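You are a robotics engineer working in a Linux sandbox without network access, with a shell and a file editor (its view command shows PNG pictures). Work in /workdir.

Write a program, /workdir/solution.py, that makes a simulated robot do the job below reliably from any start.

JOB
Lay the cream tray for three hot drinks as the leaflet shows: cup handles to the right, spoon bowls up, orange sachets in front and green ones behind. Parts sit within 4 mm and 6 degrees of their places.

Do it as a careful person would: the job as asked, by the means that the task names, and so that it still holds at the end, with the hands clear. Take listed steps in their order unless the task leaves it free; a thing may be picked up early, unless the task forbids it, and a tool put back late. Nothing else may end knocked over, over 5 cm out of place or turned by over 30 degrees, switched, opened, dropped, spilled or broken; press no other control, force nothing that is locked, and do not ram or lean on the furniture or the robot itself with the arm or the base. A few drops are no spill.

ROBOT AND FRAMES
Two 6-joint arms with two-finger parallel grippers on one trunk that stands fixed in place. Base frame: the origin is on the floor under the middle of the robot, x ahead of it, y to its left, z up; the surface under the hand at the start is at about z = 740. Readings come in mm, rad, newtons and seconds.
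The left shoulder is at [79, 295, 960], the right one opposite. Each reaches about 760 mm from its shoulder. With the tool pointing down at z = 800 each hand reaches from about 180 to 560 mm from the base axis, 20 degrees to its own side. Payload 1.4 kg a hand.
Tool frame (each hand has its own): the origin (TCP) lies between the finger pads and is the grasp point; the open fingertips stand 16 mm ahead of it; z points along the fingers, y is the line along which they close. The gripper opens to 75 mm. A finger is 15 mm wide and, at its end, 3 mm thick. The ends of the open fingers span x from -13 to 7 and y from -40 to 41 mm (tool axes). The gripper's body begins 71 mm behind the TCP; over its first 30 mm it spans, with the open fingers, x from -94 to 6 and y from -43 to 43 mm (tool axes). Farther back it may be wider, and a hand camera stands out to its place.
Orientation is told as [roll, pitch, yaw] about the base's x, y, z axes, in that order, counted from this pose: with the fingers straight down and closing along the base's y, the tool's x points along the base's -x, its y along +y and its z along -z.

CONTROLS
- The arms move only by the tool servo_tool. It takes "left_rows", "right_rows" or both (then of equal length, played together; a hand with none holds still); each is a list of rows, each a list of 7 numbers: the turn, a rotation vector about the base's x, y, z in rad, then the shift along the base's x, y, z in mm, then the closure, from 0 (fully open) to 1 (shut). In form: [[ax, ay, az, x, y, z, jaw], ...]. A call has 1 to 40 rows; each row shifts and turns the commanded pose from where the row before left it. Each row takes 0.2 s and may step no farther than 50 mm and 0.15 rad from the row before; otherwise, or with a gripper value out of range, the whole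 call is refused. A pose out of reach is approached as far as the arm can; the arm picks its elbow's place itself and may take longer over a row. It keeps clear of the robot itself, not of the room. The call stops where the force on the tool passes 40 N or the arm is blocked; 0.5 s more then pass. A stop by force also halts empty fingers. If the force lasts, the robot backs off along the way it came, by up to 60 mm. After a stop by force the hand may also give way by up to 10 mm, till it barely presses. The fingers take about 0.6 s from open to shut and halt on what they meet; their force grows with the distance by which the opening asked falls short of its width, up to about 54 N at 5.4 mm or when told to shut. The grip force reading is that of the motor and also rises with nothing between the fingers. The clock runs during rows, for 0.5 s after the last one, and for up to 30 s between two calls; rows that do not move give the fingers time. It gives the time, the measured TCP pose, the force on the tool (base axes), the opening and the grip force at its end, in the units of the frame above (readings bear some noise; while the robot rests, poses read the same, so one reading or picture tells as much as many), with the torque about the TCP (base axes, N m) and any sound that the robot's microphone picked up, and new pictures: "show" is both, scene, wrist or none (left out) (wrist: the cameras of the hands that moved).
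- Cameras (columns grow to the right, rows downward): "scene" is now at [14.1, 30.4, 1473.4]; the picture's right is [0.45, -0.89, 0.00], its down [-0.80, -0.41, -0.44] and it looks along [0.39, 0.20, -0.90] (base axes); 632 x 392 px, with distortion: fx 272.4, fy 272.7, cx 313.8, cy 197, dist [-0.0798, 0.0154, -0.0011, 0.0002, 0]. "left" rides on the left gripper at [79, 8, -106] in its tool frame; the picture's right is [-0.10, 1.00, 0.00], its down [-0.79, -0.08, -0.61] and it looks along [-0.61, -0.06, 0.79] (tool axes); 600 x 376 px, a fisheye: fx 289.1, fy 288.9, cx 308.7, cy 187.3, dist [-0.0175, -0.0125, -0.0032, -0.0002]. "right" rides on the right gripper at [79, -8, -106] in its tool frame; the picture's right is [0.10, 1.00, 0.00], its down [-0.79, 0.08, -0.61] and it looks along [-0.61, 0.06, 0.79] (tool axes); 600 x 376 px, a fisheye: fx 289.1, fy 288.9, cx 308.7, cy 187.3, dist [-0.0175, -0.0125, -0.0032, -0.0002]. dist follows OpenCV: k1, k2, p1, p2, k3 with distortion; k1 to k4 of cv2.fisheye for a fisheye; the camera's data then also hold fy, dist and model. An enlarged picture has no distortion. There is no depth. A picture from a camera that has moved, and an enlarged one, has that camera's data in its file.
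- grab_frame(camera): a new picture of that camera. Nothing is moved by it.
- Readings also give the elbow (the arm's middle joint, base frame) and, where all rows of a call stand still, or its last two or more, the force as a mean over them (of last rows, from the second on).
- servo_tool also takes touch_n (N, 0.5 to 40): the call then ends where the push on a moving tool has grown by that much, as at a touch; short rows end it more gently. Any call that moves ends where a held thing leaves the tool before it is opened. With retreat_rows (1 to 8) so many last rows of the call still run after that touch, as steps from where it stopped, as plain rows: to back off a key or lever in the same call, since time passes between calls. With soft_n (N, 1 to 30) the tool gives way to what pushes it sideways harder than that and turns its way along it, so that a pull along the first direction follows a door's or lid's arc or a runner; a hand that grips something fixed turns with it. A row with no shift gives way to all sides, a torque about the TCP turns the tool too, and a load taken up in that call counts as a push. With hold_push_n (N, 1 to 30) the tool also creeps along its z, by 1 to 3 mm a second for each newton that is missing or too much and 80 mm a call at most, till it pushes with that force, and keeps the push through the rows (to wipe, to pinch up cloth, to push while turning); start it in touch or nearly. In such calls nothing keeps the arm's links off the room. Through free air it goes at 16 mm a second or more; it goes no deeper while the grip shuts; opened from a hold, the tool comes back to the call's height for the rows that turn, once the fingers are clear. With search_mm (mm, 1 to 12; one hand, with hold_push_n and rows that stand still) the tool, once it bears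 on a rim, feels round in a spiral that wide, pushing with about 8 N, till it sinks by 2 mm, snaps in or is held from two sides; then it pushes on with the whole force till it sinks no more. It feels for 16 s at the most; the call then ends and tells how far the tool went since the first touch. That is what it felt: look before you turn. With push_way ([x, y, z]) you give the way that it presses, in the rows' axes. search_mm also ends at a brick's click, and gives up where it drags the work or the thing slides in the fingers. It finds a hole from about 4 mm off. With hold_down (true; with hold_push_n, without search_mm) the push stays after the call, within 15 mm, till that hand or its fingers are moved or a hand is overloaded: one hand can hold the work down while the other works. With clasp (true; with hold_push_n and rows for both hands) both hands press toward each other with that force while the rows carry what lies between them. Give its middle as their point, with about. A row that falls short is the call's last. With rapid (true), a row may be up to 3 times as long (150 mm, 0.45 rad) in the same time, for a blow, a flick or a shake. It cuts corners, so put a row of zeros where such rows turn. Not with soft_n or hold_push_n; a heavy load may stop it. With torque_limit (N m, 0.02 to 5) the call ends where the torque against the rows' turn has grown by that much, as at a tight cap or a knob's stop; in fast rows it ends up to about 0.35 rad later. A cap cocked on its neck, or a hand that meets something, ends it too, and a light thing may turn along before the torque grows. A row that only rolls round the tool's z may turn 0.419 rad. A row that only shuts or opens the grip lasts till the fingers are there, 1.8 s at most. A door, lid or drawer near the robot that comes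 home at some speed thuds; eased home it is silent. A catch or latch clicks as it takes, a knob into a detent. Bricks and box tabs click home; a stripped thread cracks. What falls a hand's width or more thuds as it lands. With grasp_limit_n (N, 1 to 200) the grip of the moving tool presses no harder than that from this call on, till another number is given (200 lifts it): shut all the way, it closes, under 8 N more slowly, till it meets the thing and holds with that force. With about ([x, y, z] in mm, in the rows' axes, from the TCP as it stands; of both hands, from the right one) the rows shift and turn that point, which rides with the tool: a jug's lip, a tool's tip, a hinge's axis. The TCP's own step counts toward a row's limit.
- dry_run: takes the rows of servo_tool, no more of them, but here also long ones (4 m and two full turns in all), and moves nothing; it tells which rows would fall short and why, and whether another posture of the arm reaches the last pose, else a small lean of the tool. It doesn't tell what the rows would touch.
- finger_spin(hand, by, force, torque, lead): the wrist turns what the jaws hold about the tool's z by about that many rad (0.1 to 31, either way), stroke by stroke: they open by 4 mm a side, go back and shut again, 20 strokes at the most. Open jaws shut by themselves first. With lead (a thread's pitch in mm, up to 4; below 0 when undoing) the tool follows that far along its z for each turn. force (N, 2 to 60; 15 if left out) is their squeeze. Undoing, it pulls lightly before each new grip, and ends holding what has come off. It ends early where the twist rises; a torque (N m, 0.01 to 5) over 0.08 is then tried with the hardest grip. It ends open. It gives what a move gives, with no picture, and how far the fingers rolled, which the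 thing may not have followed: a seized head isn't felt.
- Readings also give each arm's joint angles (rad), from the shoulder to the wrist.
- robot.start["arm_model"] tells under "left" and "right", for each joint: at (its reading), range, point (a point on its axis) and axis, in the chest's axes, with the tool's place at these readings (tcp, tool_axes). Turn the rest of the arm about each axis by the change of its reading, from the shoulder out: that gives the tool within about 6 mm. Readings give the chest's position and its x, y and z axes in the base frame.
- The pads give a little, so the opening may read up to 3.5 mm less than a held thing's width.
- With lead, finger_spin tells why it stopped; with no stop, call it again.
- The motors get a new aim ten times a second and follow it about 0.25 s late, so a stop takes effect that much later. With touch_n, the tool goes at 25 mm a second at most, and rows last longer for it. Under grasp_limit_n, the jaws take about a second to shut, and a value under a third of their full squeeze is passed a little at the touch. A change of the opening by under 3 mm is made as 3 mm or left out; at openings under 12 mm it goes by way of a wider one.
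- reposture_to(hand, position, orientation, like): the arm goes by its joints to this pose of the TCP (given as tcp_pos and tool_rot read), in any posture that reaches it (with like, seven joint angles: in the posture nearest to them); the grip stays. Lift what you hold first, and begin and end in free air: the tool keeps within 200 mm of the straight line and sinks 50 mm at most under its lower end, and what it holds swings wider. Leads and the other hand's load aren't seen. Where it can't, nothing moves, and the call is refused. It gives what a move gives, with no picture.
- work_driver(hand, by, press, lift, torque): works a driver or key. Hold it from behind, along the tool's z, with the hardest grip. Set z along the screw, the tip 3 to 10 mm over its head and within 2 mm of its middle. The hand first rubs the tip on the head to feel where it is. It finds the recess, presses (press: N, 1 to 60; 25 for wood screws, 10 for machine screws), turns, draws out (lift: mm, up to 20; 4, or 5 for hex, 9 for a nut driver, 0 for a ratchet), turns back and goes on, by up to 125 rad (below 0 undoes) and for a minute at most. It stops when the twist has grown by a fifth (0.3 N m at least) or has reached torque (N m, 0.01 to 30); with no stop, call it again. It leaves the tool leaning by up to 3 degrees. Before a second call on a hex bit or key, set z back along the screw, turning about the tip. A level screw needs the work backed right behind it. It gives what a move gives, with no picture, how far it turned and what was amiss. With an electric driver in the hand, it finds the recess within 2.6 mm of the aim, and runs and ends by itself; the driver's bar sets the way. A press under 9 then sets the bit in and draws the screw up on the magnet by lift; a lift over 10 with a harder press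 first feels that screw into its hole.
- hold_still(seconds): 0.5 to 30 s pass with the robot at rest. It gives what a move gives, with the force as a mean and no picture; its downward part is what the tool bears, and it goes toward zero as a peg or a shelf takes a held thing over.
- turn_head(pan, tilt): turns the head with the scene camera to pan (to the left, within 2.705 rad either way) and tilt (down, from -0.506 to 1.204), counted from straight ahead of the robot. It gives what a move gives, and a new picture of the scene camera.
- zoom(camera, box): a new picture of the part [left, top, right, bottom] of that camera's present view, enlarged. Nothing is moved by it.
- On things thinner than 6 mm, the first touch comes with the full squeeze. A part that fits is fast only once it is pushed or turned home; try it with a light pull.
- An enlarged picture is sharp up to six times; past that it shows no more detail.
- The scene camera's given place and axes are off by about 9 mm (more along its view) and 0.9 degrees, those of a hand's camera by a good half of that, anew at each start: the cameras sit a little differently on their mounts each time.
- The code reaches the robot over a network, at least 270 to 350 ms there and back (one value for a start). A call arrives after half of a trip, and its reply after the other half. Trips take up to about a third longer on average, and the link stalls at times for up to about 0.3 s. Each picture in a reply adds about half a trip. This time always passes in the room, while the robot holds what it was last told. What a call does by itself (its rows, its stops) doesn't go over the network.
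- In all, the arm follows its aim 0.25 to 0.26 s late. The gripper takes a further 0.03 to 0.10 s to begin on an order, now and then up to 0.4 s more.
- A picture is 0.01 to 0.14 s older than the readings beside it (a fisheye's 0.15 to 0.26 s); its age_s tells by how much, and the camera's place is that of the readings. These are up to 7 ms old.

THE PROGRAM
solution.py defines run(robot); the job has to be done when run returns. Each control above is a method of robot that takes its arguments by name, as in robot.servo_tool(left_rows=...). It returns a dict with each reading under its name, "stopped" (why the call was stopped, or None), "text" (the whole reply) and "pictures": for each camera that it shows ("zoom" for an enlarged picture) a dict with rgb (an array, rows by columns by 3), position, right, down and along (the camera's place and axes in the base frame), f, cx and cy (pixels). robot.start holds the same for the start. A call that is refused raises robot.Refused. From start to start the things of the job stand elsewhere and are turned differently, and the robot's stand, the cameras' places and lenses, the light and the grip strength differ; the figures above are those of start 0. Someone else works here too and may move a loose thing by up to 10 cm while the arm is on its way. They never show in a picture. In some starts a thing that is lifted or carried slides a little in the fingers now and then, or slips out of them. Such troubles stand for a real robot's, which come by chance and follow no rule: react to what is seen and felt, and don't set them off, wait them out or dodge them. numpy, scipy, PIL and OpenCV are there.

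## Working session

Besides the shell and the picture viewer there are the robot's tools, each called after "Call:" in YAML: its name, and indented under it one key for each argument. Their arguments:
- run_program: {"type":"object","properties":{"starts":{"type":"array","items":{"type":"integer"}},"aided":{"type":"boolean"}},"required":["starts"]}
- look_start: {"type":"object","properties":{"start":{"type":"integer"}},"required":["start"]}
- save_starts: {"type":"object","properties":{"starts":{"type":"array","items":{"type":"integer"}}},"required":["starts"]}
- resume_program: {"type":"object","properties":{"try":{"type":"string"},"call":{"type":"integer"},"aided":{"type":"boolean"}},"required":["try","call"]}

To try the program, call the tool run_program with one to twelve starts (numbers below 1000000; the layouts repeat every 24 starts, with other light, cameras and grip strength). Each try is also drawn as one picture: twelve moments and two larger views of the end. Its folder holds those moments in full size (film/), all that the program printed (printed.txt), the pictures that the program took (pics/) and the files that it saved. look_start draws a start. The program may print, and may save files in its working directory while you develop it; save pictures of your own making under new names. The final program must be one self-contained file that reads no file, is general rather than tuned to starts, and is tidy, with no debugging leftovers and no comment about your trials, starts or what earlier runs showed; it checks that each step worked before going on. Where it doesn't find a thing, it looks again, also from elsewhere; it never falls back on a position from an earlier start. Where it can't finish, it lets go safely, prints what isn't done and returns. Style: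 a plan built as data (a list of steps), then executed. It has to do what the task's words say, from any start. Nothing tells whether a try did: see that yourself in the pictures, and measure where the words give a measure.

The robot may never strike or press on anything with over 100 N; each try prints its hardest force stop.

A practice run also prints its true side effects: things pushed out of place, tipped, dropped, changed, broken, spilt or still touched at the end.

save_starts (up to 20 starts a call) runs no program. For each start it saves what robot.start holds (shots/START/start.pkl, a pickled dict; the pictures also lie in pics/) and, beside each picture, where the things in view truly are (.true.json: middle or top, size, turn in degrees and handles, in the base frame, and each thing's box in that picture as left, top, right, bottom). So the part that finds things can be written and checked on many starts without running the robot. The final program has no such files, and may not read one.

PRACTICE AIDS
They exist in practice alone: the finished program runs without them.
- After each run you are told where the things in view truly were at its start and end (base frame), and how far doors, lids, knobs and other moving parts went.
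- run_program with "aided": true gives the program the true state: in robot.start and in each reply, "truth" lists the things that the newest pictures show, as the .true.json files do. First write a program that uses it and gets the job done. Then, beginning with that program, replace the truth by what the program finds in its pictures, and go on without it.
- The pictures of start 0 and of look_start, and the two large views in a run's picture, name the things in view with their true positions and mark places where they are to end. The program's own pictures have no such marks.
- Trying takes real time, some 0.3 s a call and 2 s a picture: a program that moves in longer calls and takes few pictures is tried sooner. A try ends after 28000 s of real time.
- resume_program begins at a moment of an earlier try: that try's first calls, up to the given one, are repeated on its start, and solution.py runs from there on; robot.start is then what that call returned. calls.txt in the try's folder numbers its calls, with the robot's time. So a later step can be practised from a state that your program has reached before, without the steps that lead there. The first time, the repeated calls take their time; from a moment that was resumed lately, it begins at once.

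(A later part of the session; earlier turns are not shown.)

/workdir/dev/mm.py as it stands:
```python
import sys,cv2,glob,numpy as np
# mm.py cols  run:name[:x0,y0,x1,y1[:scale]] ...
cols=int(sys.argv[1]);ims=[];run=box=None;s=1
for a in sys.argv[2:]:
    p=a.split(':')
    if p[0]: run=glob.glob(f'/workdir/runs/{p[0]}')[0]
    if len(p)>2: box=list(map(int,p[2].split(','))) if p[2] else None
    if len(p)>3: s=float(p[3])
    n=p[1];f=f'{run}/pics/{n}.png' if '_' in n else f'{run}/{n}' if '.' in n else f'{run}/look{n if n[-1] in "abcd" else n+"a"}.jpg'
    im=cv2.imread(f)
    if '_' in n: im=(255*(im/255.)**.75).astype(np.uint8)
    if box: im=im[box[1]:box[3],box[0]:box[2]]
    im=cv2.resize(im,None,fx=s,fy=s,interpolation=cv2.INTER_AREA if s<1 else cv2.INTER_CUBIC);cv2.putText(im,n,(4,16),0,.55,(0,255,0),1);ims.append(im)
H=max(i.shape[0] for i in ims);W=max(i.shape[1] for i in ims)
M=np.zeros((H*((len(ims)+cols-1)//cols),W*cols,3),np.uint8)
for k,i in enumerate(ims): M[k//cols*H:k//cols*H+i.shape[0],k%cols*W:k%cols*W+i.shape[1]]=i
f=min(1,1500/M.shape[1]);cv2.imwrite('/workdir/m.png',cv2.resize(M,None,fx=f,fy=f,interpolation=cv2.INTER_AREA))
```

```bash
cd /workdir; cat src/g_skills.py
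```

```text
# ------------------------------------------------------------------ taking and leaving things

VIEWPOINTS = (((0, 0), 0, 0), ((0, 0), 10, -60), ((0, -40), 0, 60), ((0, 60), 25, 30), ((20, -60), 25, -20), ((0, 0), 35, 60))
CLOSE_VIEWPOINTS = ((12, 90, 0), (12, 90, 15), (22, 60, 10), (5, 20, 0), (35, 20, 10))
LOOKOUTS = list(product((300, 520), (-380, -130, 160, 420, 680)))


class Hands:
    """The skills. Each checks its own outcome and raises Trouble if that is not as planned."""

    def __init__(self, world):
        self.world, self.planner, self.alarms = world, Planner(world), Counter()

    def travel(self, arm, q, margin=ROOMY):
        arm.swing(self.planner.way(arm, q, margin))

    def park(self, arm):
        """Take an empty hand out of the head camera's way."""
        if not arm.parked and not arm.held:
            self.travel(arm, PARKED[arm.name])

    def view_from_above(self, arm, point, lean, roll, distance=300, steeper=0, margin=ROOMY):
        """Take the hand to where its camera sees the point, and return the picture; None if there is no such place."""
        heading = np.arctan2(point[1] - 300 * arm.side, point[0] - 60) / DEG
        tool = turn(Z, heading) @ turn(Y, -lean) @ pinch(roll, -steeper)
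        camera = tool @ arm.mount
        sight = camera[:3, :3] @ [0, -np.sin(15 * DEG), np.cos(15 * DEG)]
        tools = np.array([pose(point - distance * (share * sight - up * Z) - camera[:3, 3]) @ tool
                          for share in (1, 1.13, 1.26) for up in (0, 0.13)])
        clear = self.planner.gauge(arm, 0.15 * distance)(tools) >= ROOMY
        tools = tools[np.isfinite(strain(arm.angles(tools))) & clear]
        if len(tools):
            self.travel(arm, arm.angles(tools[0]), margin)
            return self.world.hand_view(arm)
        return None

    def calibrate(self, arm):
        """Look at the tray from several postures, to learn where the hand truly is."""
        looks = 0
        for (x, y), lean, roll in VIEWPOINTS:
            point = apply(self.world.tray.pose, (x, y + 45 * (arm.side - 1), 0))
            view = self.view_from_above(arm, point, lean, roll, margin=ROOMY + 25 * (looks < 2))
            if view and self.world.look_at_fingers(view) and not self.world.look(arm, view=view):
                self.world.balance(view)
                looks += 1
        self.park(arm)
        if looks < 2:
            raise Trouble(f"the {arm.name} hand does not see the tray")

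    def look_about(self, thing):
        """Look for a lost thing with the hands' cameras, nearest to where it was first."""
        for roll, spot in product((0, -60, 60), sorted(LOOKOUTS, key=lambda spot: norm(spot - thing.last[:2, 3]))):
            arm = self.world.arms[int(spot[1] < 0)]
            if thing.lost and not arm.held:
                self.park(self.world.other(arm))
                view = self.view_from_above(arm, np.array([*spot, MAT]), 5, roll, margin=ROOMY + 25)
                if view:
                    self.world.search(thing, [view], np.add(spot, [[-150, -190], [150, 190]]))
        for arm in self.world.arms:
            self.park(arm)

    def inspect(self, thing):
        """Measure a thing, and what stands in it, with a further picture from close above on either side."""
        arm, views = self.world.arms[int(thing.middle[1] < 0)], []
        point, distance, steeper = (thing.middle, 235, -10) if thing.fallen else (thing.middle + 45 * Z, 185, 0)
        for side in (1, -1):
            for lean, roll, steep in CLOSE_VIEWPOINTS:
                with suppress(NoWay):
                    view = self.view_from_above(arm, point, lean, side * roll, distance, steep + steeper)
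                    if view and not self.world.look(arm, view=view):
                        views.append(self.world.zoom(point, 80 + 45 * thing.fallen, view))
                        break
        self.park(arm)
        self.world.measure(thing, views)

    def watch(self, arm, things=(), near=None, both=False, strict=True):
        """Look with the hand's camera, or with the head's too; what stands near a point helps to place the hand."""
        world, view = self.world, self.world.hand_view(arm)
        near = things[0].middle if near is None else near
        others = [t for t in world.things if t not in (*things, arm.held, world.tray) and t.shape is not LEAFLET]
        helpers = sorted((t for t in others if norm(t.middle - near) < 170), key=lambda t: norm(t.middle - near))[:5]
        if both or world.look(arm, things, helpers, view=view):
            missed = world.look(arm, things, helpers, [world.zoom(near, 165)], view)
            if missed and strict:
                raise Trouble(f"the {missed[0].name} is not where it should be")
        return view

    def check_round(self, view, but):
        """Before the hand that took this view goes down: make sure that no other thing near it has been moved."""
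        world, spot = self.world, np.r_[view.arm.tool[:2, 3], MAT]
        things = [thing for thing in world.things if not thing.support and norm(thing.middle - spot) < 300
                  and thing not in (*but, world.tray) and thing.shape is not LEAFLET and self.alarms[thing] < 2]
        views = [view, world.zoom(spot, 340)] if things else []
        for thing in things:
            if world.agreement(thing, views) < 0.2:
                self.alarms[thing] += 1
                thing.lose()
                raise Trouble(f"the {thing.name} has been moved")

    def approach(self, arm, thing, grasp, style, both=False, rotation=None):
        """Bring the open fingers round the thing, looking on the way. They are turned as it is, unless told how."""
        shape, arm.clasp = thing.shape, thing.shape.clasp(grasp)

        def target(distance):
            tool = lifted(thing.pose @ grasp, thing.pose[:3, 3], 0, style)
            return backed_off(arm.clasp.way_in, tool if rotation is None else pose(tool[:3, 3], rotation), distance, style)
        things = [thing, *([thing.support] if thing.support not in (None, self.world.tray) else [])]
        arm.open_to(arm.clasp.gap)
        self.travel(arm, arm.angles(target(shape.depth + HOVER)))
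        self.check_round(self.watch(arm, things, both=True), things)
        arm.step(target(shape.depth + 14))
        self.watch(arm, things, both=both)
        note("  approach", arm.miss(target(shape.depth + 14)))
        arm.creep(target, shape.depth + 14, shape.depth + 3, 6)
        arm.settle(target(shape.depth + 3), within=1.5)
        arm.creep(target, shape.depth + 3, 0, 7)
        self.watch(arm, things)
        arm.settle(target(0), within=0.9)
        note("  at", arm.miss(target(0)), arm.force)
        if norm(arm.miss(target(0))[:3]) > 2.5 and norm(arm.force) > 12 and not thing.fallen:
            raise Trouble(f"the {arm.name} hand bears on something at the {thing.name}")

    def take(self, arm, thing, grasp, turned):
        """Shut the fingers; they bring the thing to the turned pose, and centre it between them."""
        arm.squeeze(thing.shape.squeeze)
        note("  width", arm.width)
        if not max(0.96 * arm.clasp.width - 4.3, 0.4) < arm.width < arm.clasp.width + 4:
            raise Trouble(f"the {arm.name} hand did not get the {thing.name}")
        if thing.shape.flat and thing.shape.across(grasp):      # held by its edges, it keeps its twist
            grasp = turn(Z, yaw_of(inverse(turned) @ arm.tool @ inverse(grasp))) @ grasp
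        slip = difference(inverse(arm.tool) @ turned @ grasp, np.eye(4)) * SLIDING
        thing.put(turned, thing.shape.play)
        arm.held, arm.held_width = thing, arm.width
        arm.grip = arm.first_grip = nudged(np.eye(4), slip) @ inverse(grasp)
        arm.update()

    def pick(self, arm, thing, grasp):
        costs = self.planner.taking(arm, thing, grasp[None])[..., 0]
        i, k = np.unravel_index(costs.argmin(), costs.shape)
        shape, lift = thing.shape, thing.lift
        style, twist = shape.styles[i], turn(Z, shape.twists[k])
        self.approach(arm, thing, twist @ grasp, style, rotation=(thing.pose @ grasp)[:3, :3] if thing.fallen else None)
        if thing.fallen and shape.flat:     # the fingertips go right down to what it lies on
            arm.follow([shift(z=-7) @ arm.command], 3)
            note("  pressed", arm.miss(thing.pose @ grasp), arm.force)
        self.take(arm, thing, grasp, lifted(thing.pose @ twist, thing.pose[:3, 3], 0, style))
        foot = thing.pose[:3, 3]
        start, clear = leaned(arm.tool, foot, -style.lean()), min(lift, 55 if shape.slim else 40)
        for low, high, stride in ((0, clear, 10), (clear, lift, 26))[:1 + (clear < lift)]:
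            arm.creep(lambda height: lifted(start, foot, height, style), low, high, stride, arm.grip[:3, 3])
        self.watch(arm, near=thing.middle)

    def hand_over(self, giver, place):
        """Pass the held thing to the other hand, which is returned."""
        thing, taker = giver.held, self.world.other(giver)
        onward = self.planner.leaving(taker, thing, place, thing.shape.grasps).min((0, 1))
        cost, chosen, meeting = self.planner.meeting(giver, inverse(giver.grip), taker, thing, onward)
        note("  meeting", cost)
        if not np.isfinite(cost):
            raise Trouble(f"the hands cannot pass the {thing.name}")
        grasp = thing.shape.grasps[chosen]
        self.travel(giver, giver.angles(meeting @ inverse(giver.grip)))
        self.watch(giver, near=thing.middle, both=True)
        thing.put(thing.pose, (2, 2, 2, 1, 1, 1))
        giver.held = None
        try:
            self.approach(taker, thing, grasp, thing.shape.styles[0], both=True)
            self.take(taker, thing, grasp, thing.pose)
        finally:
            giver.held = thing
        self.release(giver)
        self.watch(taker, near=thing.middle, both=True)
        with suppress(NoWay):       # if the taker is in the way, the giver waits where it is
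            self.park(giver)
        return taker

    def put(self, arm, place, anyhow=False):
        """Set the held thing down at the place; `anyhow`, also if it cannot be seen or does not go in."""
        thing, shape, foot = arm.held, arm.held.shape, arm.grip[:3, 3]
        costs = self.planner.leaving(arm, thing, place, inverse(arm.grip)[None])[..., 0]
        note("  put cost", costs.min(), costs.min(1))
        if not np.isfinite(costs.min()):
            raise Trouble(f"the {thing.name} cannot be put down with this grip")
        i, chosen = np.unravel_index(costs.argmin(), costs.shape)
        style, high, low, edge = shape.styles[i], place.rim + 16, place.rim + 7, place.rim + 2.5

        def target(height):
            seat = shift(shape.slant * style.lean()) @ place.poses()[chosen]
            return lifted(seat @ inverse(arm.grip), seat[:3, 3], height, style)

        def miss(height):
            return arm.miss(target(height), arm.grip[:3, 3])

        def watch(height, things=(), both=True):
            view = self.watch(arm, things, thing.middle, both, not anyhow)
            note("  lower", height, miss(height), arm.force, place)
            return view

        def line_up():
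            arm.step(target(high + 4))
            arm.step(target(high))
            arm.creep(target, high, low, 5, foot)
            watch(low)
            if norm(miss(low)[3:]) > 2.0:
                arm.step(target(low))
            arm.creep(target, low, edge, 3, foot)
            arm.settle(target(edge), foot)
            note("  at rim", miss(edge))

        def descend():
            marks = np.linspace(edge, 3, int(place.rim / 6) + 2)
            for upper, lower in zip(marks, marks[1:]):
                arm.creep(target, upper, lower, 6, foot, (0.4, 0.4, 0.3))
                if miss(lower)[2] < (-4 if arm.force[2] > 5 else -12):
                    return
            if shape.flat:
                arm.settle(target(3), foot)
            if not shape.slim:      # pressing on a slim thing would swing its foot aside
                arm.creep(target, 3, -2, 6, foot, (0.4, 0.4, 0))
        self.travel(arm, arm.angles(target(place.lift)))
        self.check_round(watch(place.lift, [place.support] * (place.support is not self.world.tray)), [thing, place.support])
        for last in (False, False, True):
            line_up()
            descend()
            watch(0, both=False)
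            down = -miss(0)[2] < max(2.2, place.rim / 3)
            true = shape.slim or norm(miss(0)[:2]) < 2.2 and (shape.flat or place.error(thing)[1] < 3.2)
            if down and (true or last) or anyhow and last:
                break
            arm.creep(target, -miss(0)[2], high, 12, foot)
        else:
            raise Trouble(f"the {thing.name} does not go down into its place")
        self.leave(arm, place, style)

    def adjust(self, arm, thing, grasp, place, style):
        """Set a thing right where it stands: a pinch straightens it, and with any other grasp the hand moves it."""
        if thing.shape.pinches(grasp):
            self.approach(arm, thing, grasp, style, rotation=(place.nearest(thing.pose) @ grasp)[:3, :3])
            seat = place.nearest(thing.pose)
            arm.step(seat @ grasp)
            arm.settle(seat @ grasp, within=0.5)
            note("  pinch", arm.miss(seat @ grasp))
            self.take(arm, thing, grasp, seat)
        else:
            self.approach(arm, thing, grasp, style)
            self.take(arm, thing, inverse(thing.pose) @ arm.tool, thing.pose)
            for last in (False, False, False, True):
                self.watch(arm, near=thing.middle)
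                target = place.nearest(thing.pose) @ inverse(arm.grip)
                miss = arm.miss(target, arm.grip[:3, 3])
                note("  turn", miss, arm.force, place)
                if last or norm(miss[:2]) < 0.8 and norm(miss[3:]) < 1.3:
                    break
                if norm(miss[3:]) > 1.0:
                    arm.step(target)
                arm.settle(target, arm.grip[:3, 3])
        self.leave(arm, place, style)

    def leave(self, arm, place, style):
        """Let go of the held thing at the place, and see how it stands."""
        thing = arm.held
        self.release(arm, style)
        place.receive(thing)
        self.watch(arm, [thing], both=True)
        place.seat(thing)
        note("placed", place, thing)

    def let_down(self, arm):
        """The last resort: lower the held thing until it bears on something, and let it go."""
        thing = arm.held
        height = apply(thing.pose, thing.shape.skin)[:, 2].min() - TABLE
        with suppress(Trouble):
            arm.follow([shift(z=-height) @ arm.command], 5, touch_n=12)
        if arm.held:
            self.release(arm)

    def release(self, arm, style=None):
        """Open the fingers and back them off: straight, if the arm reaches."""
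        shape, start = arm.held.shape, raised(arm.tool, arm.held.shape.rise)
        arm.held = None
        arm.open_to(arm.clasp.gap, shape.rise)
        straight = [distance for distance in shape.depth + np.arange(4, HOVER + 1, 4)
                    if strain(arm.angles(backed_off(arm.clasp.way_out, start, distance, shape.styles[0]))) < 5]
        style = shape.styles[0] if straight or not style else style
        arm.creep(lambda distance: backed_off(arm.clasp.way_out, start, distance, style), 0,
                  max(straight, default=shape.depth + HOVER), 9)
        note("  released", max(straight, default=0) - shape.depth)

    def withdraw(self, arm, shape):
        """Get the hand, with what it holds, out of a tight spot."""
        arm.play_rows([])
        if arm.parked:
            return
        if not arm.held and arm.closure == 1:
            arm.open_to(arm.clasp.gap)
        start, distances, options = arm.tool, np.arange(0, 111, 5.0), []

        def target(distance, style):
            if arm.held:
                return lifted(start, apply(start, arm.grip[:3, 3]), distance, style)
            return backed_off(arm.clasp.way_out if arm.clasp else -Z, start, distance, style)
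        for i, style in enumerate(shape.styles[:2]):
            tools = np.array([target(distance, style) for distance in distances])
            gaps = self.planner.gauge(arm)(tools)
            usable = np.isfinite(strain(arm.angles(tools))) & (gaps > min(gaps[0], 0) - 6 - 20 * bool(arm.held))
            merits = np.minimum(gaps, 15) - np.abs(distances - 50) / 20 - i
            options += [(merits[k], distances[k], i) for k in range(len(distances)) if usable[1:k + 1].all()]
        _, distance, i = max(options)
        arm.creep(lambda d: target(d, shape.styles[i]), 0, distance, 10, gain=(0.3, 0.3, 0))
```

```bash
cd /workdir; python3 dev/mm.py 3 042_start202:168a 042_start202:169a 042_start202:170a 042_start202:173a 042_start202:173b 042_start202:173c; sed -n 1045,1130p runs/042_start202/calls.txt | cut -c1-170
```

```text
1045 2115.9 s zoom
1046 2122.0 s servo_tool
1047 2127.6 s servo_tool
1048 2128.7 s servo_tool
1049 2129.3 s zoom
1050 2130.9 s zoom
1051 2133.1 s servo_tool
1052 2134.2 s servo_tool
1053 2136.8 s servo_tool
1054 2138.5 s servo_tool
1055 2140.2 s servo_tool
1056 2141.9 s servo_tool
1057 2143.7 s servo_tool
1058 2145.3 s servo_tool
1059 2146.5 s servo_tool
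1060 2148.6 s servo_tool
1061 2149.8 s servo_tool
1062 2153.5 s servo_tool
1063 2154.6 s servo_tool
1064 2156.3 s servo_tool
1065 2158.1 s servo_tool
1066 2159.8 s servo_tool
1067 2161.4 s servo_tool
1068 2163.1 s servo_tool
1069 2164.9 s servo_tool
1070 2166.0 s servo_tool
1071 2171.5 s servo_tool
1072 2176.7 s servo_tool
1073 2177.8 s servo_tool
1074 2178.6 s zoom
1075 2186.3 s servo_tool
1076 2187.4 s servo_tool
1077 2188.2 s zoom
1078 2196.2 s servo_tool
1079 2196.6 s zoom
1080 2202.6 s zoom
1081 2203.2 s zoom
1082 2204.6 s zoom
1083 2205.3 s zoom
1084 2206.7 s zoom
1085 2208.6 s zoom
1086 2219.8 s zoom
1087 2226.1 s servo_tool
1088 2227.2 s servo_tool
1089 2228.1 s zoom
1090 2236.1 s servo_tool
1091 2237.2 s servo_tool
1092 2237.9 s zoom
1093 2246.1 s servo_tool
1094 2246.4 s zoom
1095 2280.0 s servo_tool
1096 2281.2 s servo_tool
1097 2282.2 s servo_tool
1098 2282.9 s zoom
1099 2287.6 s zoom
1100 2289.6 s servo_tool
1101 2290.6 s servo_tool
1102 2295.0 s servo_tool
1103 2296.9 s servo_tool
1104 2298.2 s servo_tool
1105 2300.0 s servo_tool
1106 2301.7 s servo_tool
1107 2303.7 s servo_tool
1108 2305.3 s servo_tool
1109 2306.4 s servo_tool
1110 2309.4 s servo_tool
1111 2310.9 s servo_tool
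1112 2312.2 s servo_tool
1113 2313.5 s servo_tool
1114 2315.6 s servo_tool
1115 2318.1 s servo_tool
1116 2319.2 s servo_tool
1117 2320.3 s servo_tool
1118 2322.0 s servo_tool
1119 2323.9 s servo_tool
1120 2325.7 s servo_tool
1121 2327.4 s servo_tool
1122 2329.0 s servo_tool
1123 2330.7 s servo_tool
1124 2332.7 s servo_tool
1125 2334.8 s servo_tool
1126 2336.7 s servo_tool
1127 2338.4 s servo_tool
1128 2340.2 s servo_tool
1129 2341.8 s servo_tool
1130 2350.9 s servo_tool
```

View /workdir/m.png

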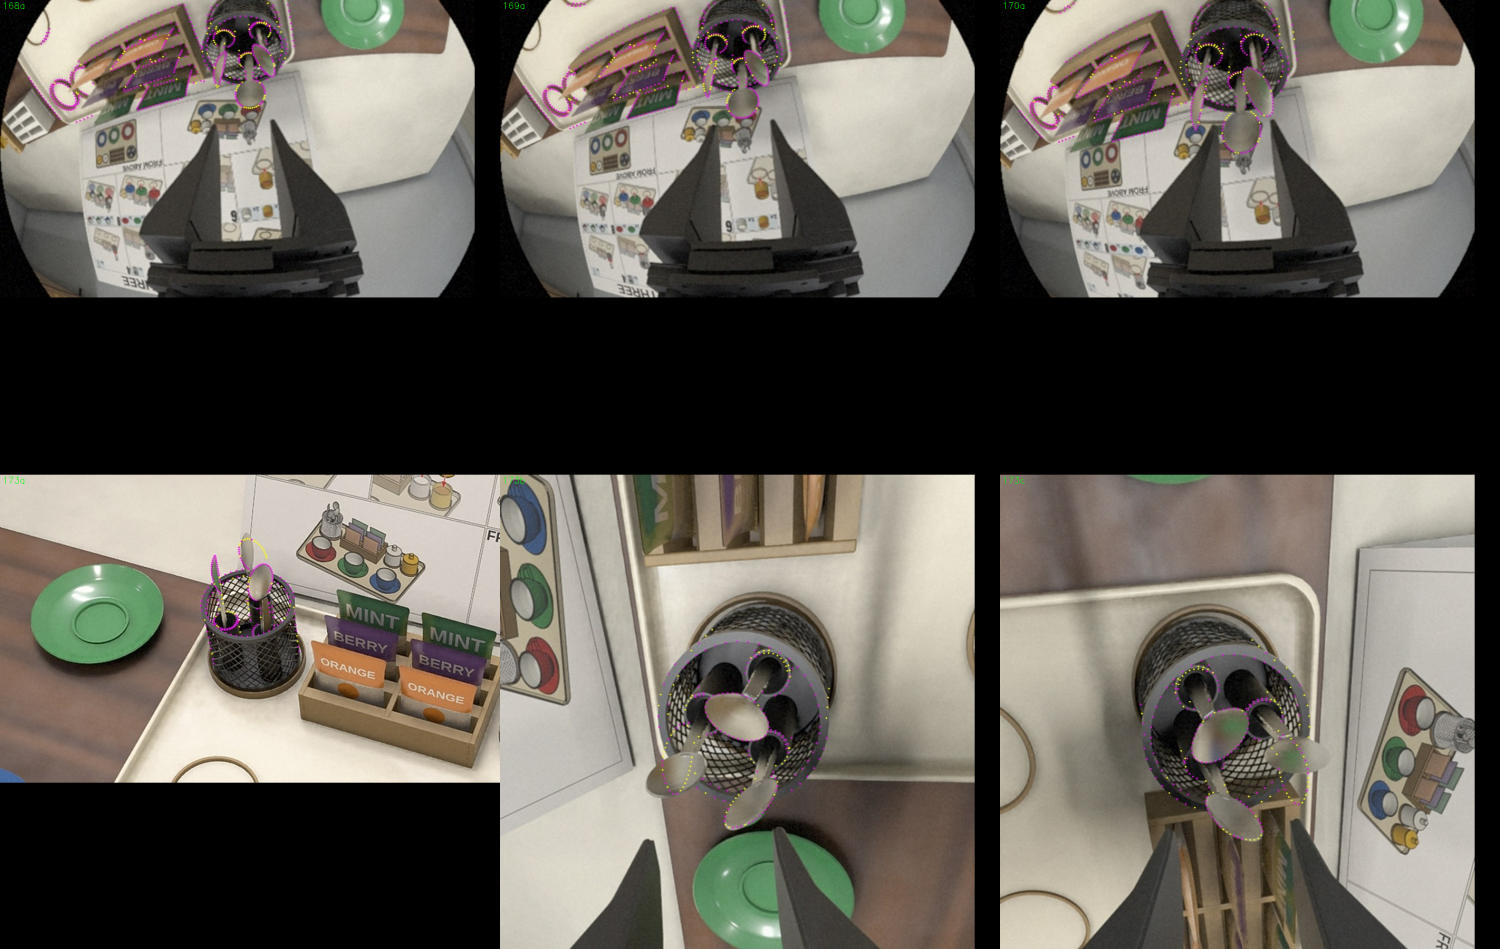

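```bash
cd /workdir; sed -n 195,400p src/e_world.py
```

```text
        reply = self.robot.zoom(camera=view.arm.name if view.arm else "scene", box=box)
        return View(reply["pictures"]["zoom"], view.pose, view.arm)

    def close_up(self, thing):
        return self.zoom(thing.middle, max(1.15 * thing.shape.radius, 165))

    def look_over(self):
        self.panorama = [self.zoom(np.array([400.0, y, MAT]), 440) for y in (480, -150)]

    def open_ground(self, view, thing):
        """A picture that is 1 where nothing that is known stands in the way."""
        v, u = np.mgrid[:view.height:6, :view.width:6]
        rays = view.rays(np.c_[u.ravel(), v.ravel()]) @ view.pose[:3, :3].T
        points = view.pose[:3, 3] + rays * (MAT + 22 - view.pose[2, 3]) / np.minimum(rays[:, 2:], -0.05)
        free = ~self.hidden(view, points, thing).reshape(v.shape)
        return cv2.resize(free.astype(np.float32), (view.width, view.height))

    def novelty(self, thing):
        """A function that tells at points whether the head's pictures have changed since the thing was seen standing."""
        maps = []
        for old, new in zip(thing.backdrop, self.panorama):
            change = cv2.GaussianBlur(np.sqrt(new.rgb) - np.sqrt(old.rgb), (0, 0), 1.3)
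            change = np.abs(change - cv2.GaussianBlur(change, (0, 0), 8)).max(-1)
            changed = cv2.dilate(np.float32(change > 5 * np.median(change)), np.ones((3, 3)))
            maps.append((new, np.maximum(changed, (1 - self.open_ground(new, thing)) / 3)))
        return lambda points: np.min([np.where(view.shows(view.pixels(points)), view.sample(view.pixels(points), image), 1)
                                      for view, image in maps], axis=0)

    def sightings(self, view, thing, area, rests, novelty):
        """Poses within the area at which the thing's outline would suit the picture, with their merits."""
        shape, ground, found = thing.shape, self.open_ground(view, thing), []
        distance = norm(view.pose[:3, 3] - [*np.mean(area, axis=0), MAT])
        step, cell = 4.0, 4.0 * np.clip(distance // 16, 12, 50)
        axis = np.arange(-cell / 2 - step, cell / 2 + step + 0.1, step)
        shifts = np.stack(np.meshgrid(axis, axis, [0]), -1).reshape(-1, 3)
        blur = round(float(np.interp(view.focal[0] / distance, (0.6, 1.5, 6.0), (1.2, 3.0, 9.0))), 1)
        for x, y in product(*[np.arange(low + cell / 2, high + cell / 2, cell) for low, high in area.T]):
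            if view.shows(view.pixels(shifts + [x, y, MAT])).mean() < 0.2 or novelty(shifts + [x, y, MAT]).max() < 0.5:
                continue
            for rest in rests:
                T = shift(x, y, MAT) @ rest
                edges = shape.body(apply(inverse(T), view.pose[:3, 3]), thing.colour).thinned(shape.samples).moved(T)
                if not len(edges):
                    continue
                uv = view.pixels(edges.at[:, None] + shifts)
                shown = view.sample(uv, ground) * view.shows(uv)
                normal = edge_pixels(view, edges)[1]
                merit = edge_merit(view, uv, normal, edges.kind, blur) * novelty(edges.at[:, None] + shifts)
                merit = edges.weight @ (merit * shown) / np.maximum(edges.weight @ shown, 0.65 * edges.weight.sum())
                peaks = np.flatnonzero((maximum_filter(merit.reshape(len(axis), -1), 5).ravel() == merit) & (merit > 0.05))
                coloured = edges.kind == thing.colour
                if thing.colour != ANY and coloured.any() and len(peaks):
                    within = (uv[:, peaks] - 2 * blur * normal[:, None])[coloured].swapaxes(0, 1)
                    merit[peaks] *= 0.2 + np.minimum(colour_share(self.colours(view, within), thing.colour), 0.6)
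                found += [(merit[i], view, pose(shifts[i]) @ T) for i in peaks]
        return found

    def face(self, view, thing):
        """Turn a round thing so that its handle or its tubes suit the picture."""
        trials = []
        for yaw in np.arange(0, thing.shape.period, 4.0):
            T = thing.pose @ turn(Z, yaw)
            marks = thing.shape.marks(apply(inverse(T), view.pose[:3, 3]), thing.colour)
            if marks is None:
                return
            if len(marks):
                uv, normal = edge_pixels(view, marks.moved(T))
                merit = edge_merit(view, uv[:, None], normal, marks.kind, 1.2)[:, 0] * view.shows(uv)
                trials.append((merit.sum() / (len(marks) + 10), yaw))
        if trials:
            thing.pose = thing.pose @ turn(Z, max(trials)[1])

    def quality(self, view, thing, fit):
        return fit.support(thing) * min(1, fit.seen(thing) / SEEN_WELL, 2.5 * self.colour_seen(view, thing))

    def pin_down(self, view, thing):
        """Fit a thing whose pose is known only roughly, from several beginnings. Returns how good the best fit is."""
        rough, best = thing.pose, (0.0, thing.pose, thing.covariance)
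        doubt = spread(FOUND if thing.shape.tips else FOUND_LEVEL)
        beginnings = [(0, 0, 0, 0, 0), (4, 0, 0, 0, 0), (-4, 0, 0, 0, 0), (0, 4, 0, 0, 0), (0, -4, 0, 0, 0)]
        if thing.shape.tips:
            beginnings += [(0, 0, 0, 11, 0), (0, 0, 0, -11, 0), (0, 0, 0, 0, 11), (0, 0, 0, 0, -11)]
        for delta in beginnings:
            thing.pose, thing.covariance = rough, doubt
            start = nudged(pose(thing.middle), [*delta, 0]) @ inverse(pose(thing.middle)) @ rough
            self.fit([view], [thing], WIDE[:3], start=np.r_[np.zeros(6), difference(start, rough)])
            self.face(view, thing)
            fit = self.fit([view], [thing], WIDE[1:])
            merit = self.quality(view, thing, fit)
            if merit > best[0]:
                best = merit, thing.pose, fit.covariance[6:, 6:]
            if merit > 0.85:
                break
        thing.pose, thing.covariance = best[1:]
        return best[0]

    def may_be(self, thing, T):
        """Whether there is room for the thing at this pose, and no close look has refuted it."""
        ends = [(0, 0, 0), 2 * thing.shape.middle]
        return (all(solid.distance(apply(T, thing.shape.middle)) > -6 for solid in self.solids(but=[thing]))
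                and all(np.abs(apply(T, ends) - apply(wrong, ends)).max() > 12 for wrong in thing.refuted))

    def candidates(self, thing, views, area, rests, novelty=anywhere):
        """The few likeliest poses of the thing, each with the view that shows it."""
        thing.pose, chosen = NOWHERE, []
        found = sorted((s for view in views for s in self.sightings(view, thing, area, rests, novelty)), key=lambda s: -s[0])
        for merit, view, T in found:
            core = apply(T, thing.shape.middle)
            if len(chosen) == 4 or merit < 0.6 * found[0][0] and chosen:
                break
            if all(norm(core - c) > 25 for c, _, _ in chosen) and self.may_be(thing, T):
                chosen.append((core, view, T))
        return [candidate[1:] for candidate in chosen]

    def search(self, thing, views, area=WORK_AREA, least=BORNE_OUT):
        """Look for a lost thing all over the area. Returns whether it was found with at least this quality.

        Many edges look like a fallen thing's, so one counts only where the picture has changed.
        """
        best, tiers = (least, NOWHERE, thing.covariance), [(rests, anywhere) for rests in thing.shape.rests]
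        tiers += [(rests, self.novelty(thing)) for rests in thing.shape.falls if thing.backdrop]
        for view, T, novelty in ((*c, novelty) for rests, novelty in tiers for c in self.candidates(thing, views, area, rests, novelty)):
            thing.pose = T
            view = view if view.arm else self.close_up(thing)
            quality = self.pin_down(view, thing) * self.may_be(thing, thing.pose)
            if quality:
                quality *= min(1, 1.5 * novelty(apply(thing.pose, self.outline(view, thing).at)).mean())
            note("sighting", thing.name, T[:3, 3], tilt_of(T), round(quality, 2))
            best = max(best, (quality, thing.pose, thing.covariance), key=lambda b: b[0])
            if quality > 0.7:
                break
        thing.pose = best[1]
        if not thing.lost:
            thing.seen(best[1], best[2], SEEN_FROM_AFAR if thing.shape.tips else np.multiply(SEEN_FROM_AFAR, [1, 1, 1, .1, .1, .3]))
        return not thing.lost

    def search_at(self, thing, places):
        """Look for a lost thing at these places. Returns the best fit's quality, pose and support; it stays lost."""
        best = 0.0, NOWHERE, None
        for place in places:
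            thing.put(place.nearest(thing.last), FOUND, place.support)
            view = self.close_up(thing)
            fit, thing.pose = self.best_fit([view], thing, WIDE, (3, 3, 0.5, 3, 3, 12))
            quality = self.quality(view, thing, fit)
            note("  sought at", thing.name, thing.pose[:3, 3], quality)
            best = max(best, (quality, thing.pose, place.support), key=lambda b: b[0])
        thing.put(NOWHERE, FOUND)
        return best

    def agreement(self, thing, views):
        """How well the pictures bear out the pose that the thing is believed to have; 1 if they do not show it."""
        view, before = max(views, key=lambda view: len(self.outline(view, thing))), (thing.local, thing.covariance)
        for again in (False, True):
            view = self.close_up(thing) if again and not view.arm else view
            thing.covariance = spread((2, 2, 1, 1, 1, 2) if thing.shape.tips else (1, 1, 0.3, 0.1, 0.1, 0.3))
            fit = self.fit([view], [thing], NEAR)
            thing.local, thing.covariance = before
            note("doubt", thing.name, fit.support(thing), fit.seen(thing))
            if fit.seen(thing) < SEEN_WELL or fit.support(thing) >= BORNE_OUT:
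                break
        return fit.support(thing) if fit.seen(thing) >= SEEN_WELL else 1.0

    def best_fit(self, views, thing, reaches, deviations):
        """The best of the fits from several beginnings, and its pose."""
        before, attempts = (thing.local, thing.covariance), []
        for start in self.starts(thing, views):
            thing.local, thing.covariance = start, spread(deviations)
            fit = self.fit(views, [thing], reaches)
            attempts.append(((fit.support(thing) - 0.4) * fit.seen(thing) - 2.5 * bool(attempts), fit, thing.pose))
            if fit.support(thing) > 0.85 and not thing.fallen:
                break
        thing.local, thing.covariance = before
        return max(attempts, key=lambda attempt: attempt[0])[1:]

    def untwist(self, views, spoon):
        """Turn a spoon about its axis till its bowl suits the pictures best; in each it may shift a little."""
        poses = spoon.pose @ np.array([turn(Z, yaw) for yaw in np.arange(-8, 9)])
        merits = [sum(best_shift(view, hull_outline(apply(T, SPOON.BOWL), view.pose[:3, 3], ANY, 1.0), 9, 0.8)[1]
                      for view in views) for T in poses]
        spoon.pose = poses[gaussian_filter1d(merits, 1.2).argmax()]

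    def measure(self, thing, hand_views=()):
        """Fit a thing, and what stands on it, to a close picture of the head camera and to any of a hand's."""
        views, load = [self.zoom(thing.middle, 125), *hand_views], self.load(thing)
        for each in load:
            fit, T = self.best_fit(views, each, WIDE if hand_views else WIDE[1:], FOUND if each.fallen else each.shape.settling)
            if each.fallen and min(fit.support(each) / 0.55, fit.support(each) * fit.seen(each) / 33 / len(views)) < 1:
                each.refuted += (each.pose,)
                each.lose()
            elif fit.seen(each) >= SEEN_IN_PART and fit.support(each) > BORNE_OUT - 0.1 * bool(hand_views):
                each.seen(T, fit.covariance[6:, 6:])
                for view in hand_views if each is thing else ():
                    self.fit([view], [], NEAR, [thing], spread(REST_SPREAD))
                if len(hand_views) > 1 and each.shape is SPOON and not each.fallen:
                    self.untwist(hand_views, each)
            note("measure", each, fit)
        record(self, views[0], views[1:], load, [each.pose for each in load])

    def starts(self, thing, views):
        """The believed pose of a thing on its support, and others that a fit would not reach from there."""
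        believed, shape = thing.local, thing.shape
        starts = [believed @ wobble for wobble in (np.eye(4), *shape.wobbles)]
        if thing.fallen:
            sight = unit(thing.middle - views[0].pose[:3, 3])
            tips = [turn(Z, 180)] if shape.slim else [turn(Y, 20), turn(Y, -20), turn(Z, 25), turn(Z, -25)] * shape.flat
            area, rivals = thing.middle[:2] + [[-48], [48]], [pose(far * sight) @ believed for far in (0, -9, 9, 18, -18, 28)]
```

```bash
cd /workdir; python3 dev/mm.py 3 042_start202:176a 042_start202:176b 042_start202:177a 042_start202:177b 042_start202:178a 042_start202:179a; ls runs/042_start202/pics | tail -130 | grep png | tr '\n' ' '
```

```text
805_right.png 806_zoom.png 807_zoom.png 809_right.png 816_right.png 825_right.png 828_right.png 829_zoom.png 831_left.png 832_zoom.png 833_zoom.png 835_left.png 836_zoom.png 844_left.png 854_left.png 855_zoom.png 858_left.png 860_zoom.png 861_zoom.png 866_left.png 867_zoom.png 879_left.png 887_left.png 888_zoom.png 891_left.png 892_zoom.png 894_left.png 895_zoom.png 897_zoom.png 898_zoom.png 900_zoom.png 902_right.png 903_zoom.png 904_zoom.png 906_right.png 913_right.png 921_right.png 923_right.png 924_zoom.png 926_left.png 927_zoom.png 928_zoom.png 930_left.png 931_zoom.png 938_left.png 948_left.png 949_zoom.png 953_left.png 954_zoom.png 955_zoom.png 960_left.png 961_zoom.png 973_left.png 981_left.png 982_zoom.png 985_left.png 986_zoom.png 988_left.png 989_zoom.png 992_zoom.png 993_zoom.png 994_zoom.png 996_left.png 997_zoom.png 998_zoom.png 
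```

View /workdir/m.png

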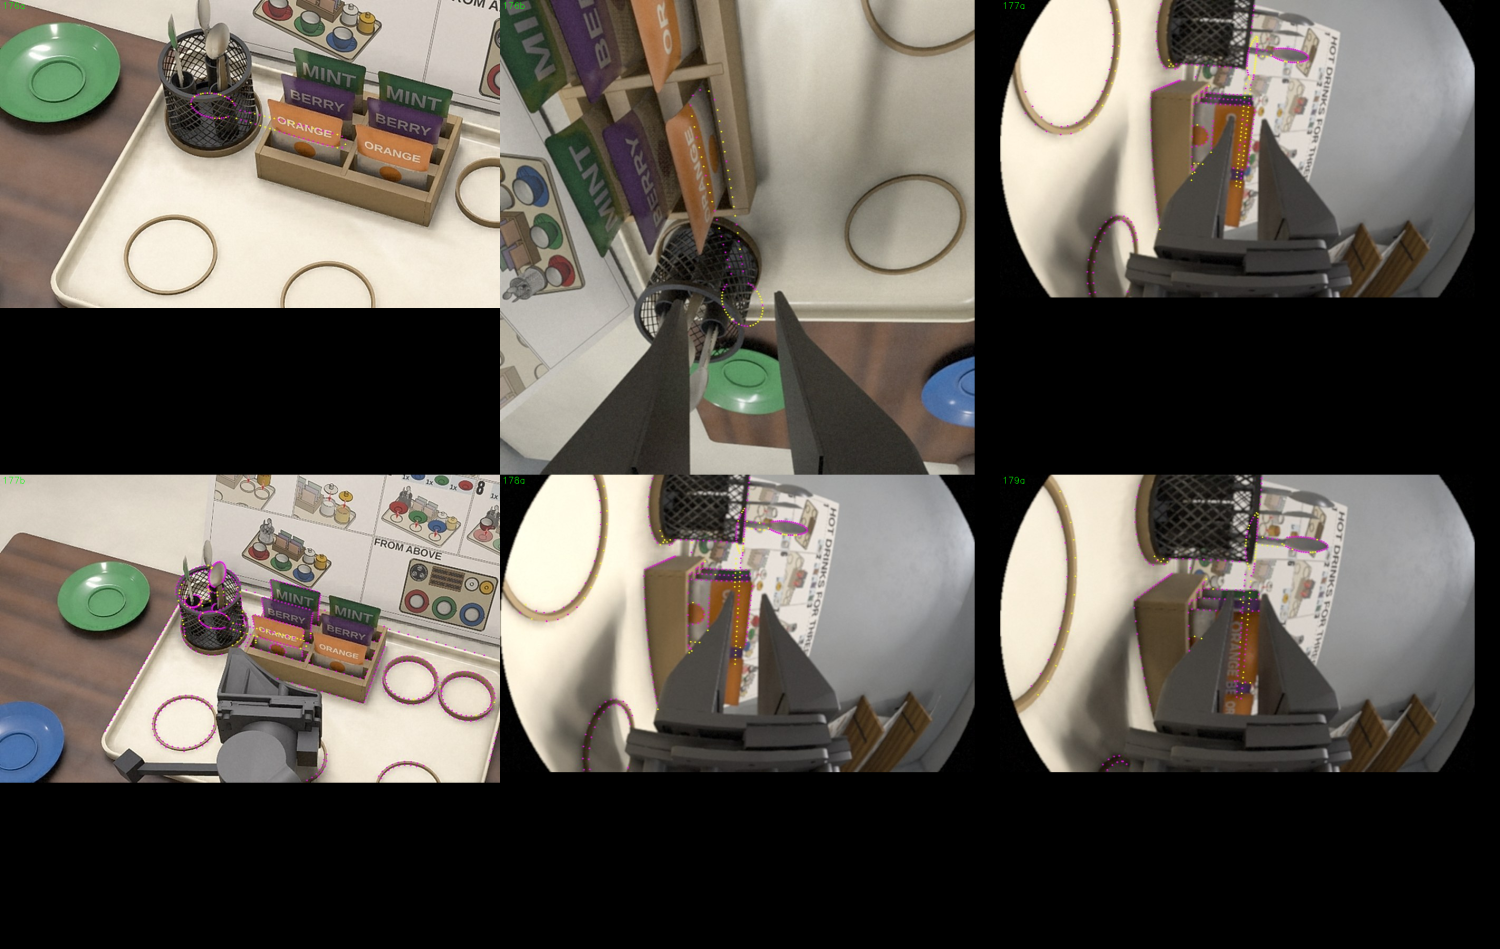

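```bash
cd /workdir; grep -c "did not get the spoon" runs/03[0-9]*/log.txt runs/04*/log.txt | grep -v ":0"; grep -n "class Spoon" -A95 src/d_shapes.py; sed -n 400,420p src/e_world.py
```

```text
runs/033_start109/log.txt:1
runs/033_start128/log.txt:4
runs/033_start139/log.txt:1
runs/035_start104/log.txt:1
runs/039_start156/log.txt:9
runs/039_start161/log.txt:18
runs/039_start170/log.txt:2
runs/042_start202/log.txt:2
351:class SpoonStand(Furniture):
352-    FLOOR, TOP, HOLES = 4.0, 45.5, (-42.0, 0.0, 42.0)
353-    solids = [block(0, 0, 60.2, 16.9, 0, TOP)]
354-
355-    def body(self, eye, colour):
356-        return Edges.join([block_outline((60.2, 16.9), 0.5, self.TOP, eye, ANY)]
357-                          + [ring(5.55, self.TOP, 1, DARK, 1, 10).moved(shift(x)) for x in self.HOLES])
358-
359-
360-class Leaflet(Furniture):
361-    SHEET = turn(Y, 28)
362-    solids = [block(12, 0, 16, 213, 0, 300).moved(SHEET), block(85, 0, 70, 213, 0, 100)]
363-    rests = [[upright(0, 0, TABLE - MAT, yaw) for yaw in range(-21, 22, 3)]]
364-
365-    def body(self, eye, colour):
366-        sides = [segment(a, b, out, BRIGHT if out[0] else ANY, 1, 20)
367-                 for a, b, out, _ in rectangle((148.5, 0), (148.5, 210), 0)]
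368-        return Edges.join(sides).moved(self.SHEET @ turn(Y, -90))
369-
370-
371-class Sachet(Shape):
372-    HEIGHT = 82.0
373-    solids = [block(0, 0, 3.5, 30, 0, HEIGHT)]
374-    grasps = [turn(Z, way) @ shift(offset, 0, height) @ pinch(0, lean) for way in (90, -90)
375-              for lean in range(-60, 71, 5) for offset, height in ((0, 69), (-11, 70), (11, 70), (-18, 72))]
376-    low_grasps = low_grasps((30, 41, 52), range(-30, 31, 15), -0.5)
377-    rests, falls = [], [on_its_side(8, 41, 8), on_its_side(26, 41, 10, 70) + on_its_side(36, 41, 10, 105)]
378-    width, breadth, slack, squeeze, depth, lift = 7.0, 59.0, 10.0, 10.0, 30.0, 92.0
379-    styles = [Style((54, 84), (0, 12)), Style((0, 30, 92), (0, 10, 14), 2), Style((0, 30, 92), (2.5, 12, 17), 4)]
380-    play, drift = (1.5, 0.2, 1.5, 0.3, 2.0, 0.4), (0.4, 0.4, 0.1, 0.2, 0.4, 0.4)
381-    period, flat, adjustable, slant = 180.0, True, True, -0.4
382-    settling, wobbles = (2, 2, 0.3, 0.7, 2, 3), [turn(Y, 4), turn(Y, -4)]
383-
384-    def across(self, grasps):
385-        return np.abs(grasps[..., 1, 1]) > 0.6
386-
387-    def awkwardness(self, grasps):
388-        return np.where(self.across(grasps), 3, (grasps[..., 1, 3] / 14) ** 2)
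389-
390-    def body(self, eye, colour):
391-        face, openness = np.sign(eye[0]) * 3.0, abs(unit(eye - 49 * Z)[0])
392-        parts = [segment((0, -28, 82.5), (0, 28, 82.5), Z, colour, 1, 14), segment((0, -28, 0), (0, 28, 0), -Z, ANY, 0.5, 10)]
393-        z = np.arange(2.0, 82.0, 4.0)
394-        for s in (1, -1):
395-            at = np.c_[0 * z, s * (27.8 + 2.2 * (z / 41 - 1) ** 2), z]
396-            parts.append(Edges.of(at, Z, s * Y, np.where(z > 49, colour, ANY), np.where(z > 49, 1, 0.5)))
397-        parts += [segment((face, -16, 49.3), (face, 16, 49.3), -Z, colour, 0.5, 8),
398-                  ring(9.5, 0, 1, colour, 0.5, 12).moved(shift(face, 0, 36.3) @ turn(Y, 90))]
399-        return Edges.join(parts)[:None if openness > 0.25 else 0]       # edge on, its bulge hides its seams
400-
401-
402:class Spoon(Shape):
403-    """The hollow of its bowl faces along -x."""
404-    HEIGHT = 122.0
405-    BOWL = np.vstack([(x, 0, 104.6) + circle(size, 0, 40)[0][:, [2, 0, 1]] * (0, 11.5, 17.5)
406-                      for x, size in ((-2.5, 1), (-2.2, 1), (-0.67, 0.85), (0.54, 0.7), (1.7, 0.5), (2.5, 0.25))])
407-    HANDLE = np.array([(x, s * y, z) for x, s in product((-1.6, 1.6), (1, -1))
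408-                       for y, z in ((2.0, 0), (4.0, 2), (4.8, 6), (4.5, 40), (2.7, 89))])
409-    solids = [block(0, 0, 2, 5, 0, 88), block(0, 0, 3, 11.5, 88, HEIGHT)]
410-    low_grasps = low_grasps((25, 37, 49, 61, 72), range(-30, 31, 15), -1.0)
411-    rests, falls = [], [on_its_side(height, 61, 6) for height in (7, -6, 80)]
412-    width, breadth, slack, squeeze, depth, lift = 5.0, 22.5, 11.0, 15.0, 22.0, 52.0
413-    styles = [Style((54, 84), (0, 7)), Style((0, 22, 50, 82), (0, 3, 7, 11), 2),
414-              Style((0, 22, 50, 82), (1.1, 4.5, 8.5, 13), 5), Style((0, 22, 50, 82), (2.5, 6, 10, 15), 8)]
415-    play, drift = (1.5, 0.5, 1.5, 1.0, 3.0, 2.0), (0.4, 0.4, 0.1, 0.6, 0.6, 1.0)
416-    period, flat, slim, adjustable, slant, twists = 360.0, True, True, True, 0.2, (0, 15, -15, 30, -30)
417-    settling = (1.5, 1.5, 0.3, 2, 2, 4)
418-    LEANS = [turn(axis, 3.5) for axis in (0 * X, X, -X, Y, -Y)] + [shift(-lean / 4) @ turn(Y, lean) for lean in (6, -6, 10, -10)]
419-    wobbles = [lean @ turn(Z, twist) for twist, lean in product((0, 11, -11), LEANS)][1:]
420-
421-    def __init__(self):
422-        def grasps(ways, heights, leans):
423-            return [turn(Z, way) @ tip_at((8 * np.sin(lean * DEG), 0, height - 8 * np.cos(lean * DEG)), pinch(0, lean))
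424-                    for way, height, lean in product(ways, heights, leans)]
425-        hand = hand_spheres(3.2, 0)
426-        on_handle = grasps((90, -90, 0, 180), (58, 66, 74), (-105, -90, -75, -60, -50, -40, 75, 90, 105))
427-        on_edges = [shift(-1.5) @ grasp @ shift(-2.5) for grasp in grasps((0, 180), [107], range(-30, 46, 5))]
428-        self.grasps = grasps((90, -90), [106], range(-90, 91, 10)) + on_edges + [
429-            grasp for grasp in on_handle if (cdist(self.BOWL, apply(grasp, hand[:, :3])) - hand[:, 3]).min() > 3]
430-        super().__init__()
431-
432-    def across(self, grasps):
433-        return (np.abs(grasps[..., 1, 1]) > 0.6) & (grasps[..., 2, 3] > 95)
434-
435-    def turnable(self, grasps):
436-        return (np.abs(grasps[:, 0, 1]) > 0.9) & (grasps[:, 2, 3] < 88)
437-
438-    def body(self, eye, colour):
439-        bowl, handle = hull_outline(self.BOWL, eye, ANY, 1.8), hull_outline(self.HANDLE, eye, ANY, 4.0)
440-        behind_bowl = block(0, 0, 2.3, 9, 89, 120).hides(handle.at, eye)
441-        return Edges.join([bowl[bowl.at[:, 2] > 89], handle[(handle.at[:, 2] < 87) & ~behind_bowl]])
442-
443-
444-class Can(Shape):
445-    """A straight vessel. It is taken by its rim, or by its sides when it has fallen over."""
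446-
447-    def across(self, grasps):
448-        return np.abs((grasps[..., :3, 1] * grasps[..., :3, 3]).sum(-1)) < 12
449-
450-
451-class Holder(Can):
452-    FLOOR, HEIGHT, TUBE_TOP = 3.0, 72.0, 55.8
453-    TUBES = [turn(Z, azimuth) @ shift(19.0) for azimuth in (0, -120, 120)]
454-    solids = [drum(36, 0, HEIGHT)]
455-    grasps = all_round(rim_grasps(32.8, 36, HEIGHT, 12, 0, range(-40, 71, 10)))
456-    low_grasps, falls = low_grasps((36, 46), range(20, 61, 10), 9), [on_its_side(33, 36, 15)]
457-    width, breadth, slack, squeeze, depth, wall = 5.5, 71.0, 12.5, 25.0, 13.0, 82.0
458-    period, drift, wobbles = 120.0, (0.4, 0.4, 0.3, 0.2, 0.2, 2.0), [turn(Z, 8), turn(Z, -8)]
459-
460-    def body(self, eye, colour):
461-        outer, inner = turned_outline([(36, 68), (36, 72)], eye, DARK), band_outline(32.8, 36, 68, 72, eye, ANY, 48)[48:]
462-        return Edges.join([near_side(ring(35.2, 1, 1, colour), eye), turned_outline([(35.3, 1), (35.3, 10)], eye, colour, 0),
463-                           turned_outline([(35.0, 10), (35.0, 66)], eye, colour, 0), outer[outer.at[:, 2] > 71],
464-                           from_above(inner, eye)])
465-
466-    def marks(self, eye, colour):
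467-        parts = []
468-        for tube in self.TUBES:
469-            near = apply(inverse(tube), eye)
470-            parts += [part.moved(tube) for part in (
471-                ring(9.4, self.TUBE_TOP, 1, ANY, 1, 28), near_side(ring(8.4, self.TUBE_TOP, -1, BRIGHT, 1, 28), near),
472-                turned_outline([(9.4, 30), (9.4, self.TUBE_TOP)], near, DARK, 0))]
473-        edges = Edges.join(parts)
474-        mouth = edges.at + (eye - edges.at) * (self.HEIGHT - edges.at[:, 2:]) / (eye[2] - edges.at[:, 2:])
475-        behind = [drum(9.0, 0, self.TUBE_TOP - 0.5).moved(tube).hides(edges.at, eye) for tube in self.TUBES]
476-        return edges[(np.hypot(mouth[:, 0], mouth[:, 1]) < 32) & ~np.any(behind, axis=0) & (eye[2] > self.HEIGHT)]
477-
478-
479-class FullHolder(Holder):
480-    """With spoons in it there is no room at its rim: the fingers come from the side and span it."""
481-    grasps = all_round([shift(z=69) @ pinch(0, lean) @ shift(3) for lean in range(0, 51, 10)])
482-    breadth, squeeze, depth = 72.0, 15.0, 34.0
483-    play, adjustable = (1.0, 1.0, 1.0, 1.0, 1.0, 1.0), True
484-
485-    def clasp(self, grasps):
486-        up = unit(grasps[..., 2, :3] * [1, 0, 1])
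487-        return replace(super().clasp(grasps), way_in=unit(np.cross(up, Y) + 0.35 * up), way_out=up)
488-
489-
490-class Jar(Can):
491-    HEIGHT = 50.5
492-    solids = [drum(27.15, 0, HEIGHT)]
493-    grasps = all_round(rim_grasps(23.4, 27.15, HEIGHT, 13, 0, range(-50, 61, 10)))
494-    low_grasps, falls = low_grasps((22, 32), range(20, 61, 10), 8), [on_its_side(24, 25, 15)]
495-    width, breadth, slack, squeeze, depth = 6.0, 54.3, 12.0, 30.0, 14.0
496-
497-    def body(self, eye, colour):
            area, rivals = thing.middle[:2] + [[-48], [48]], [pose(far * sight) @ believed for far in (0, -9, 9, 18, -18, 28)]
            rivals += [T for view, rests in product(views[1:], shape.falls) for _, T in self.candidates(thing, [view], area, rests)]
            thing.local = believed
            starts = [T @ pose(shape.middle) @ tip @ pose(-shape.middle) for T in rivals for tip in (np.eye(4), *tips)]
        elif shape.slim and thing.last is not None:     # one that has been lost may have got turned about
            starts.append(believed @ turn(Z, 180))
        elif not shape.flat and shape.period and len(self.load(thing)) == 1:
            self.face(views[0], thing)
            starts.append(thing.local)
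            thing.local = believed
        return starts

    def find_tray(self):
        """Find the tray, and by it the true pose of the head camera."""
        tray = Thing("tray", TRAY)
        for pan, tilt in HEAD_POSES:
            self.scene = View(self.robot.turn_head(pan=pan, tilt=tilt)["pictures"]["scene"])
            self.look_over()
            for _, T in (c for rests in TRAY.rests for c in self.candidates(tray, self.panorama, WORK_AREA, rests)):
                tray.put(T, (30, 30, 0.1, 0.02, 0.02, 4))
                view = self.close_up(tray)
```

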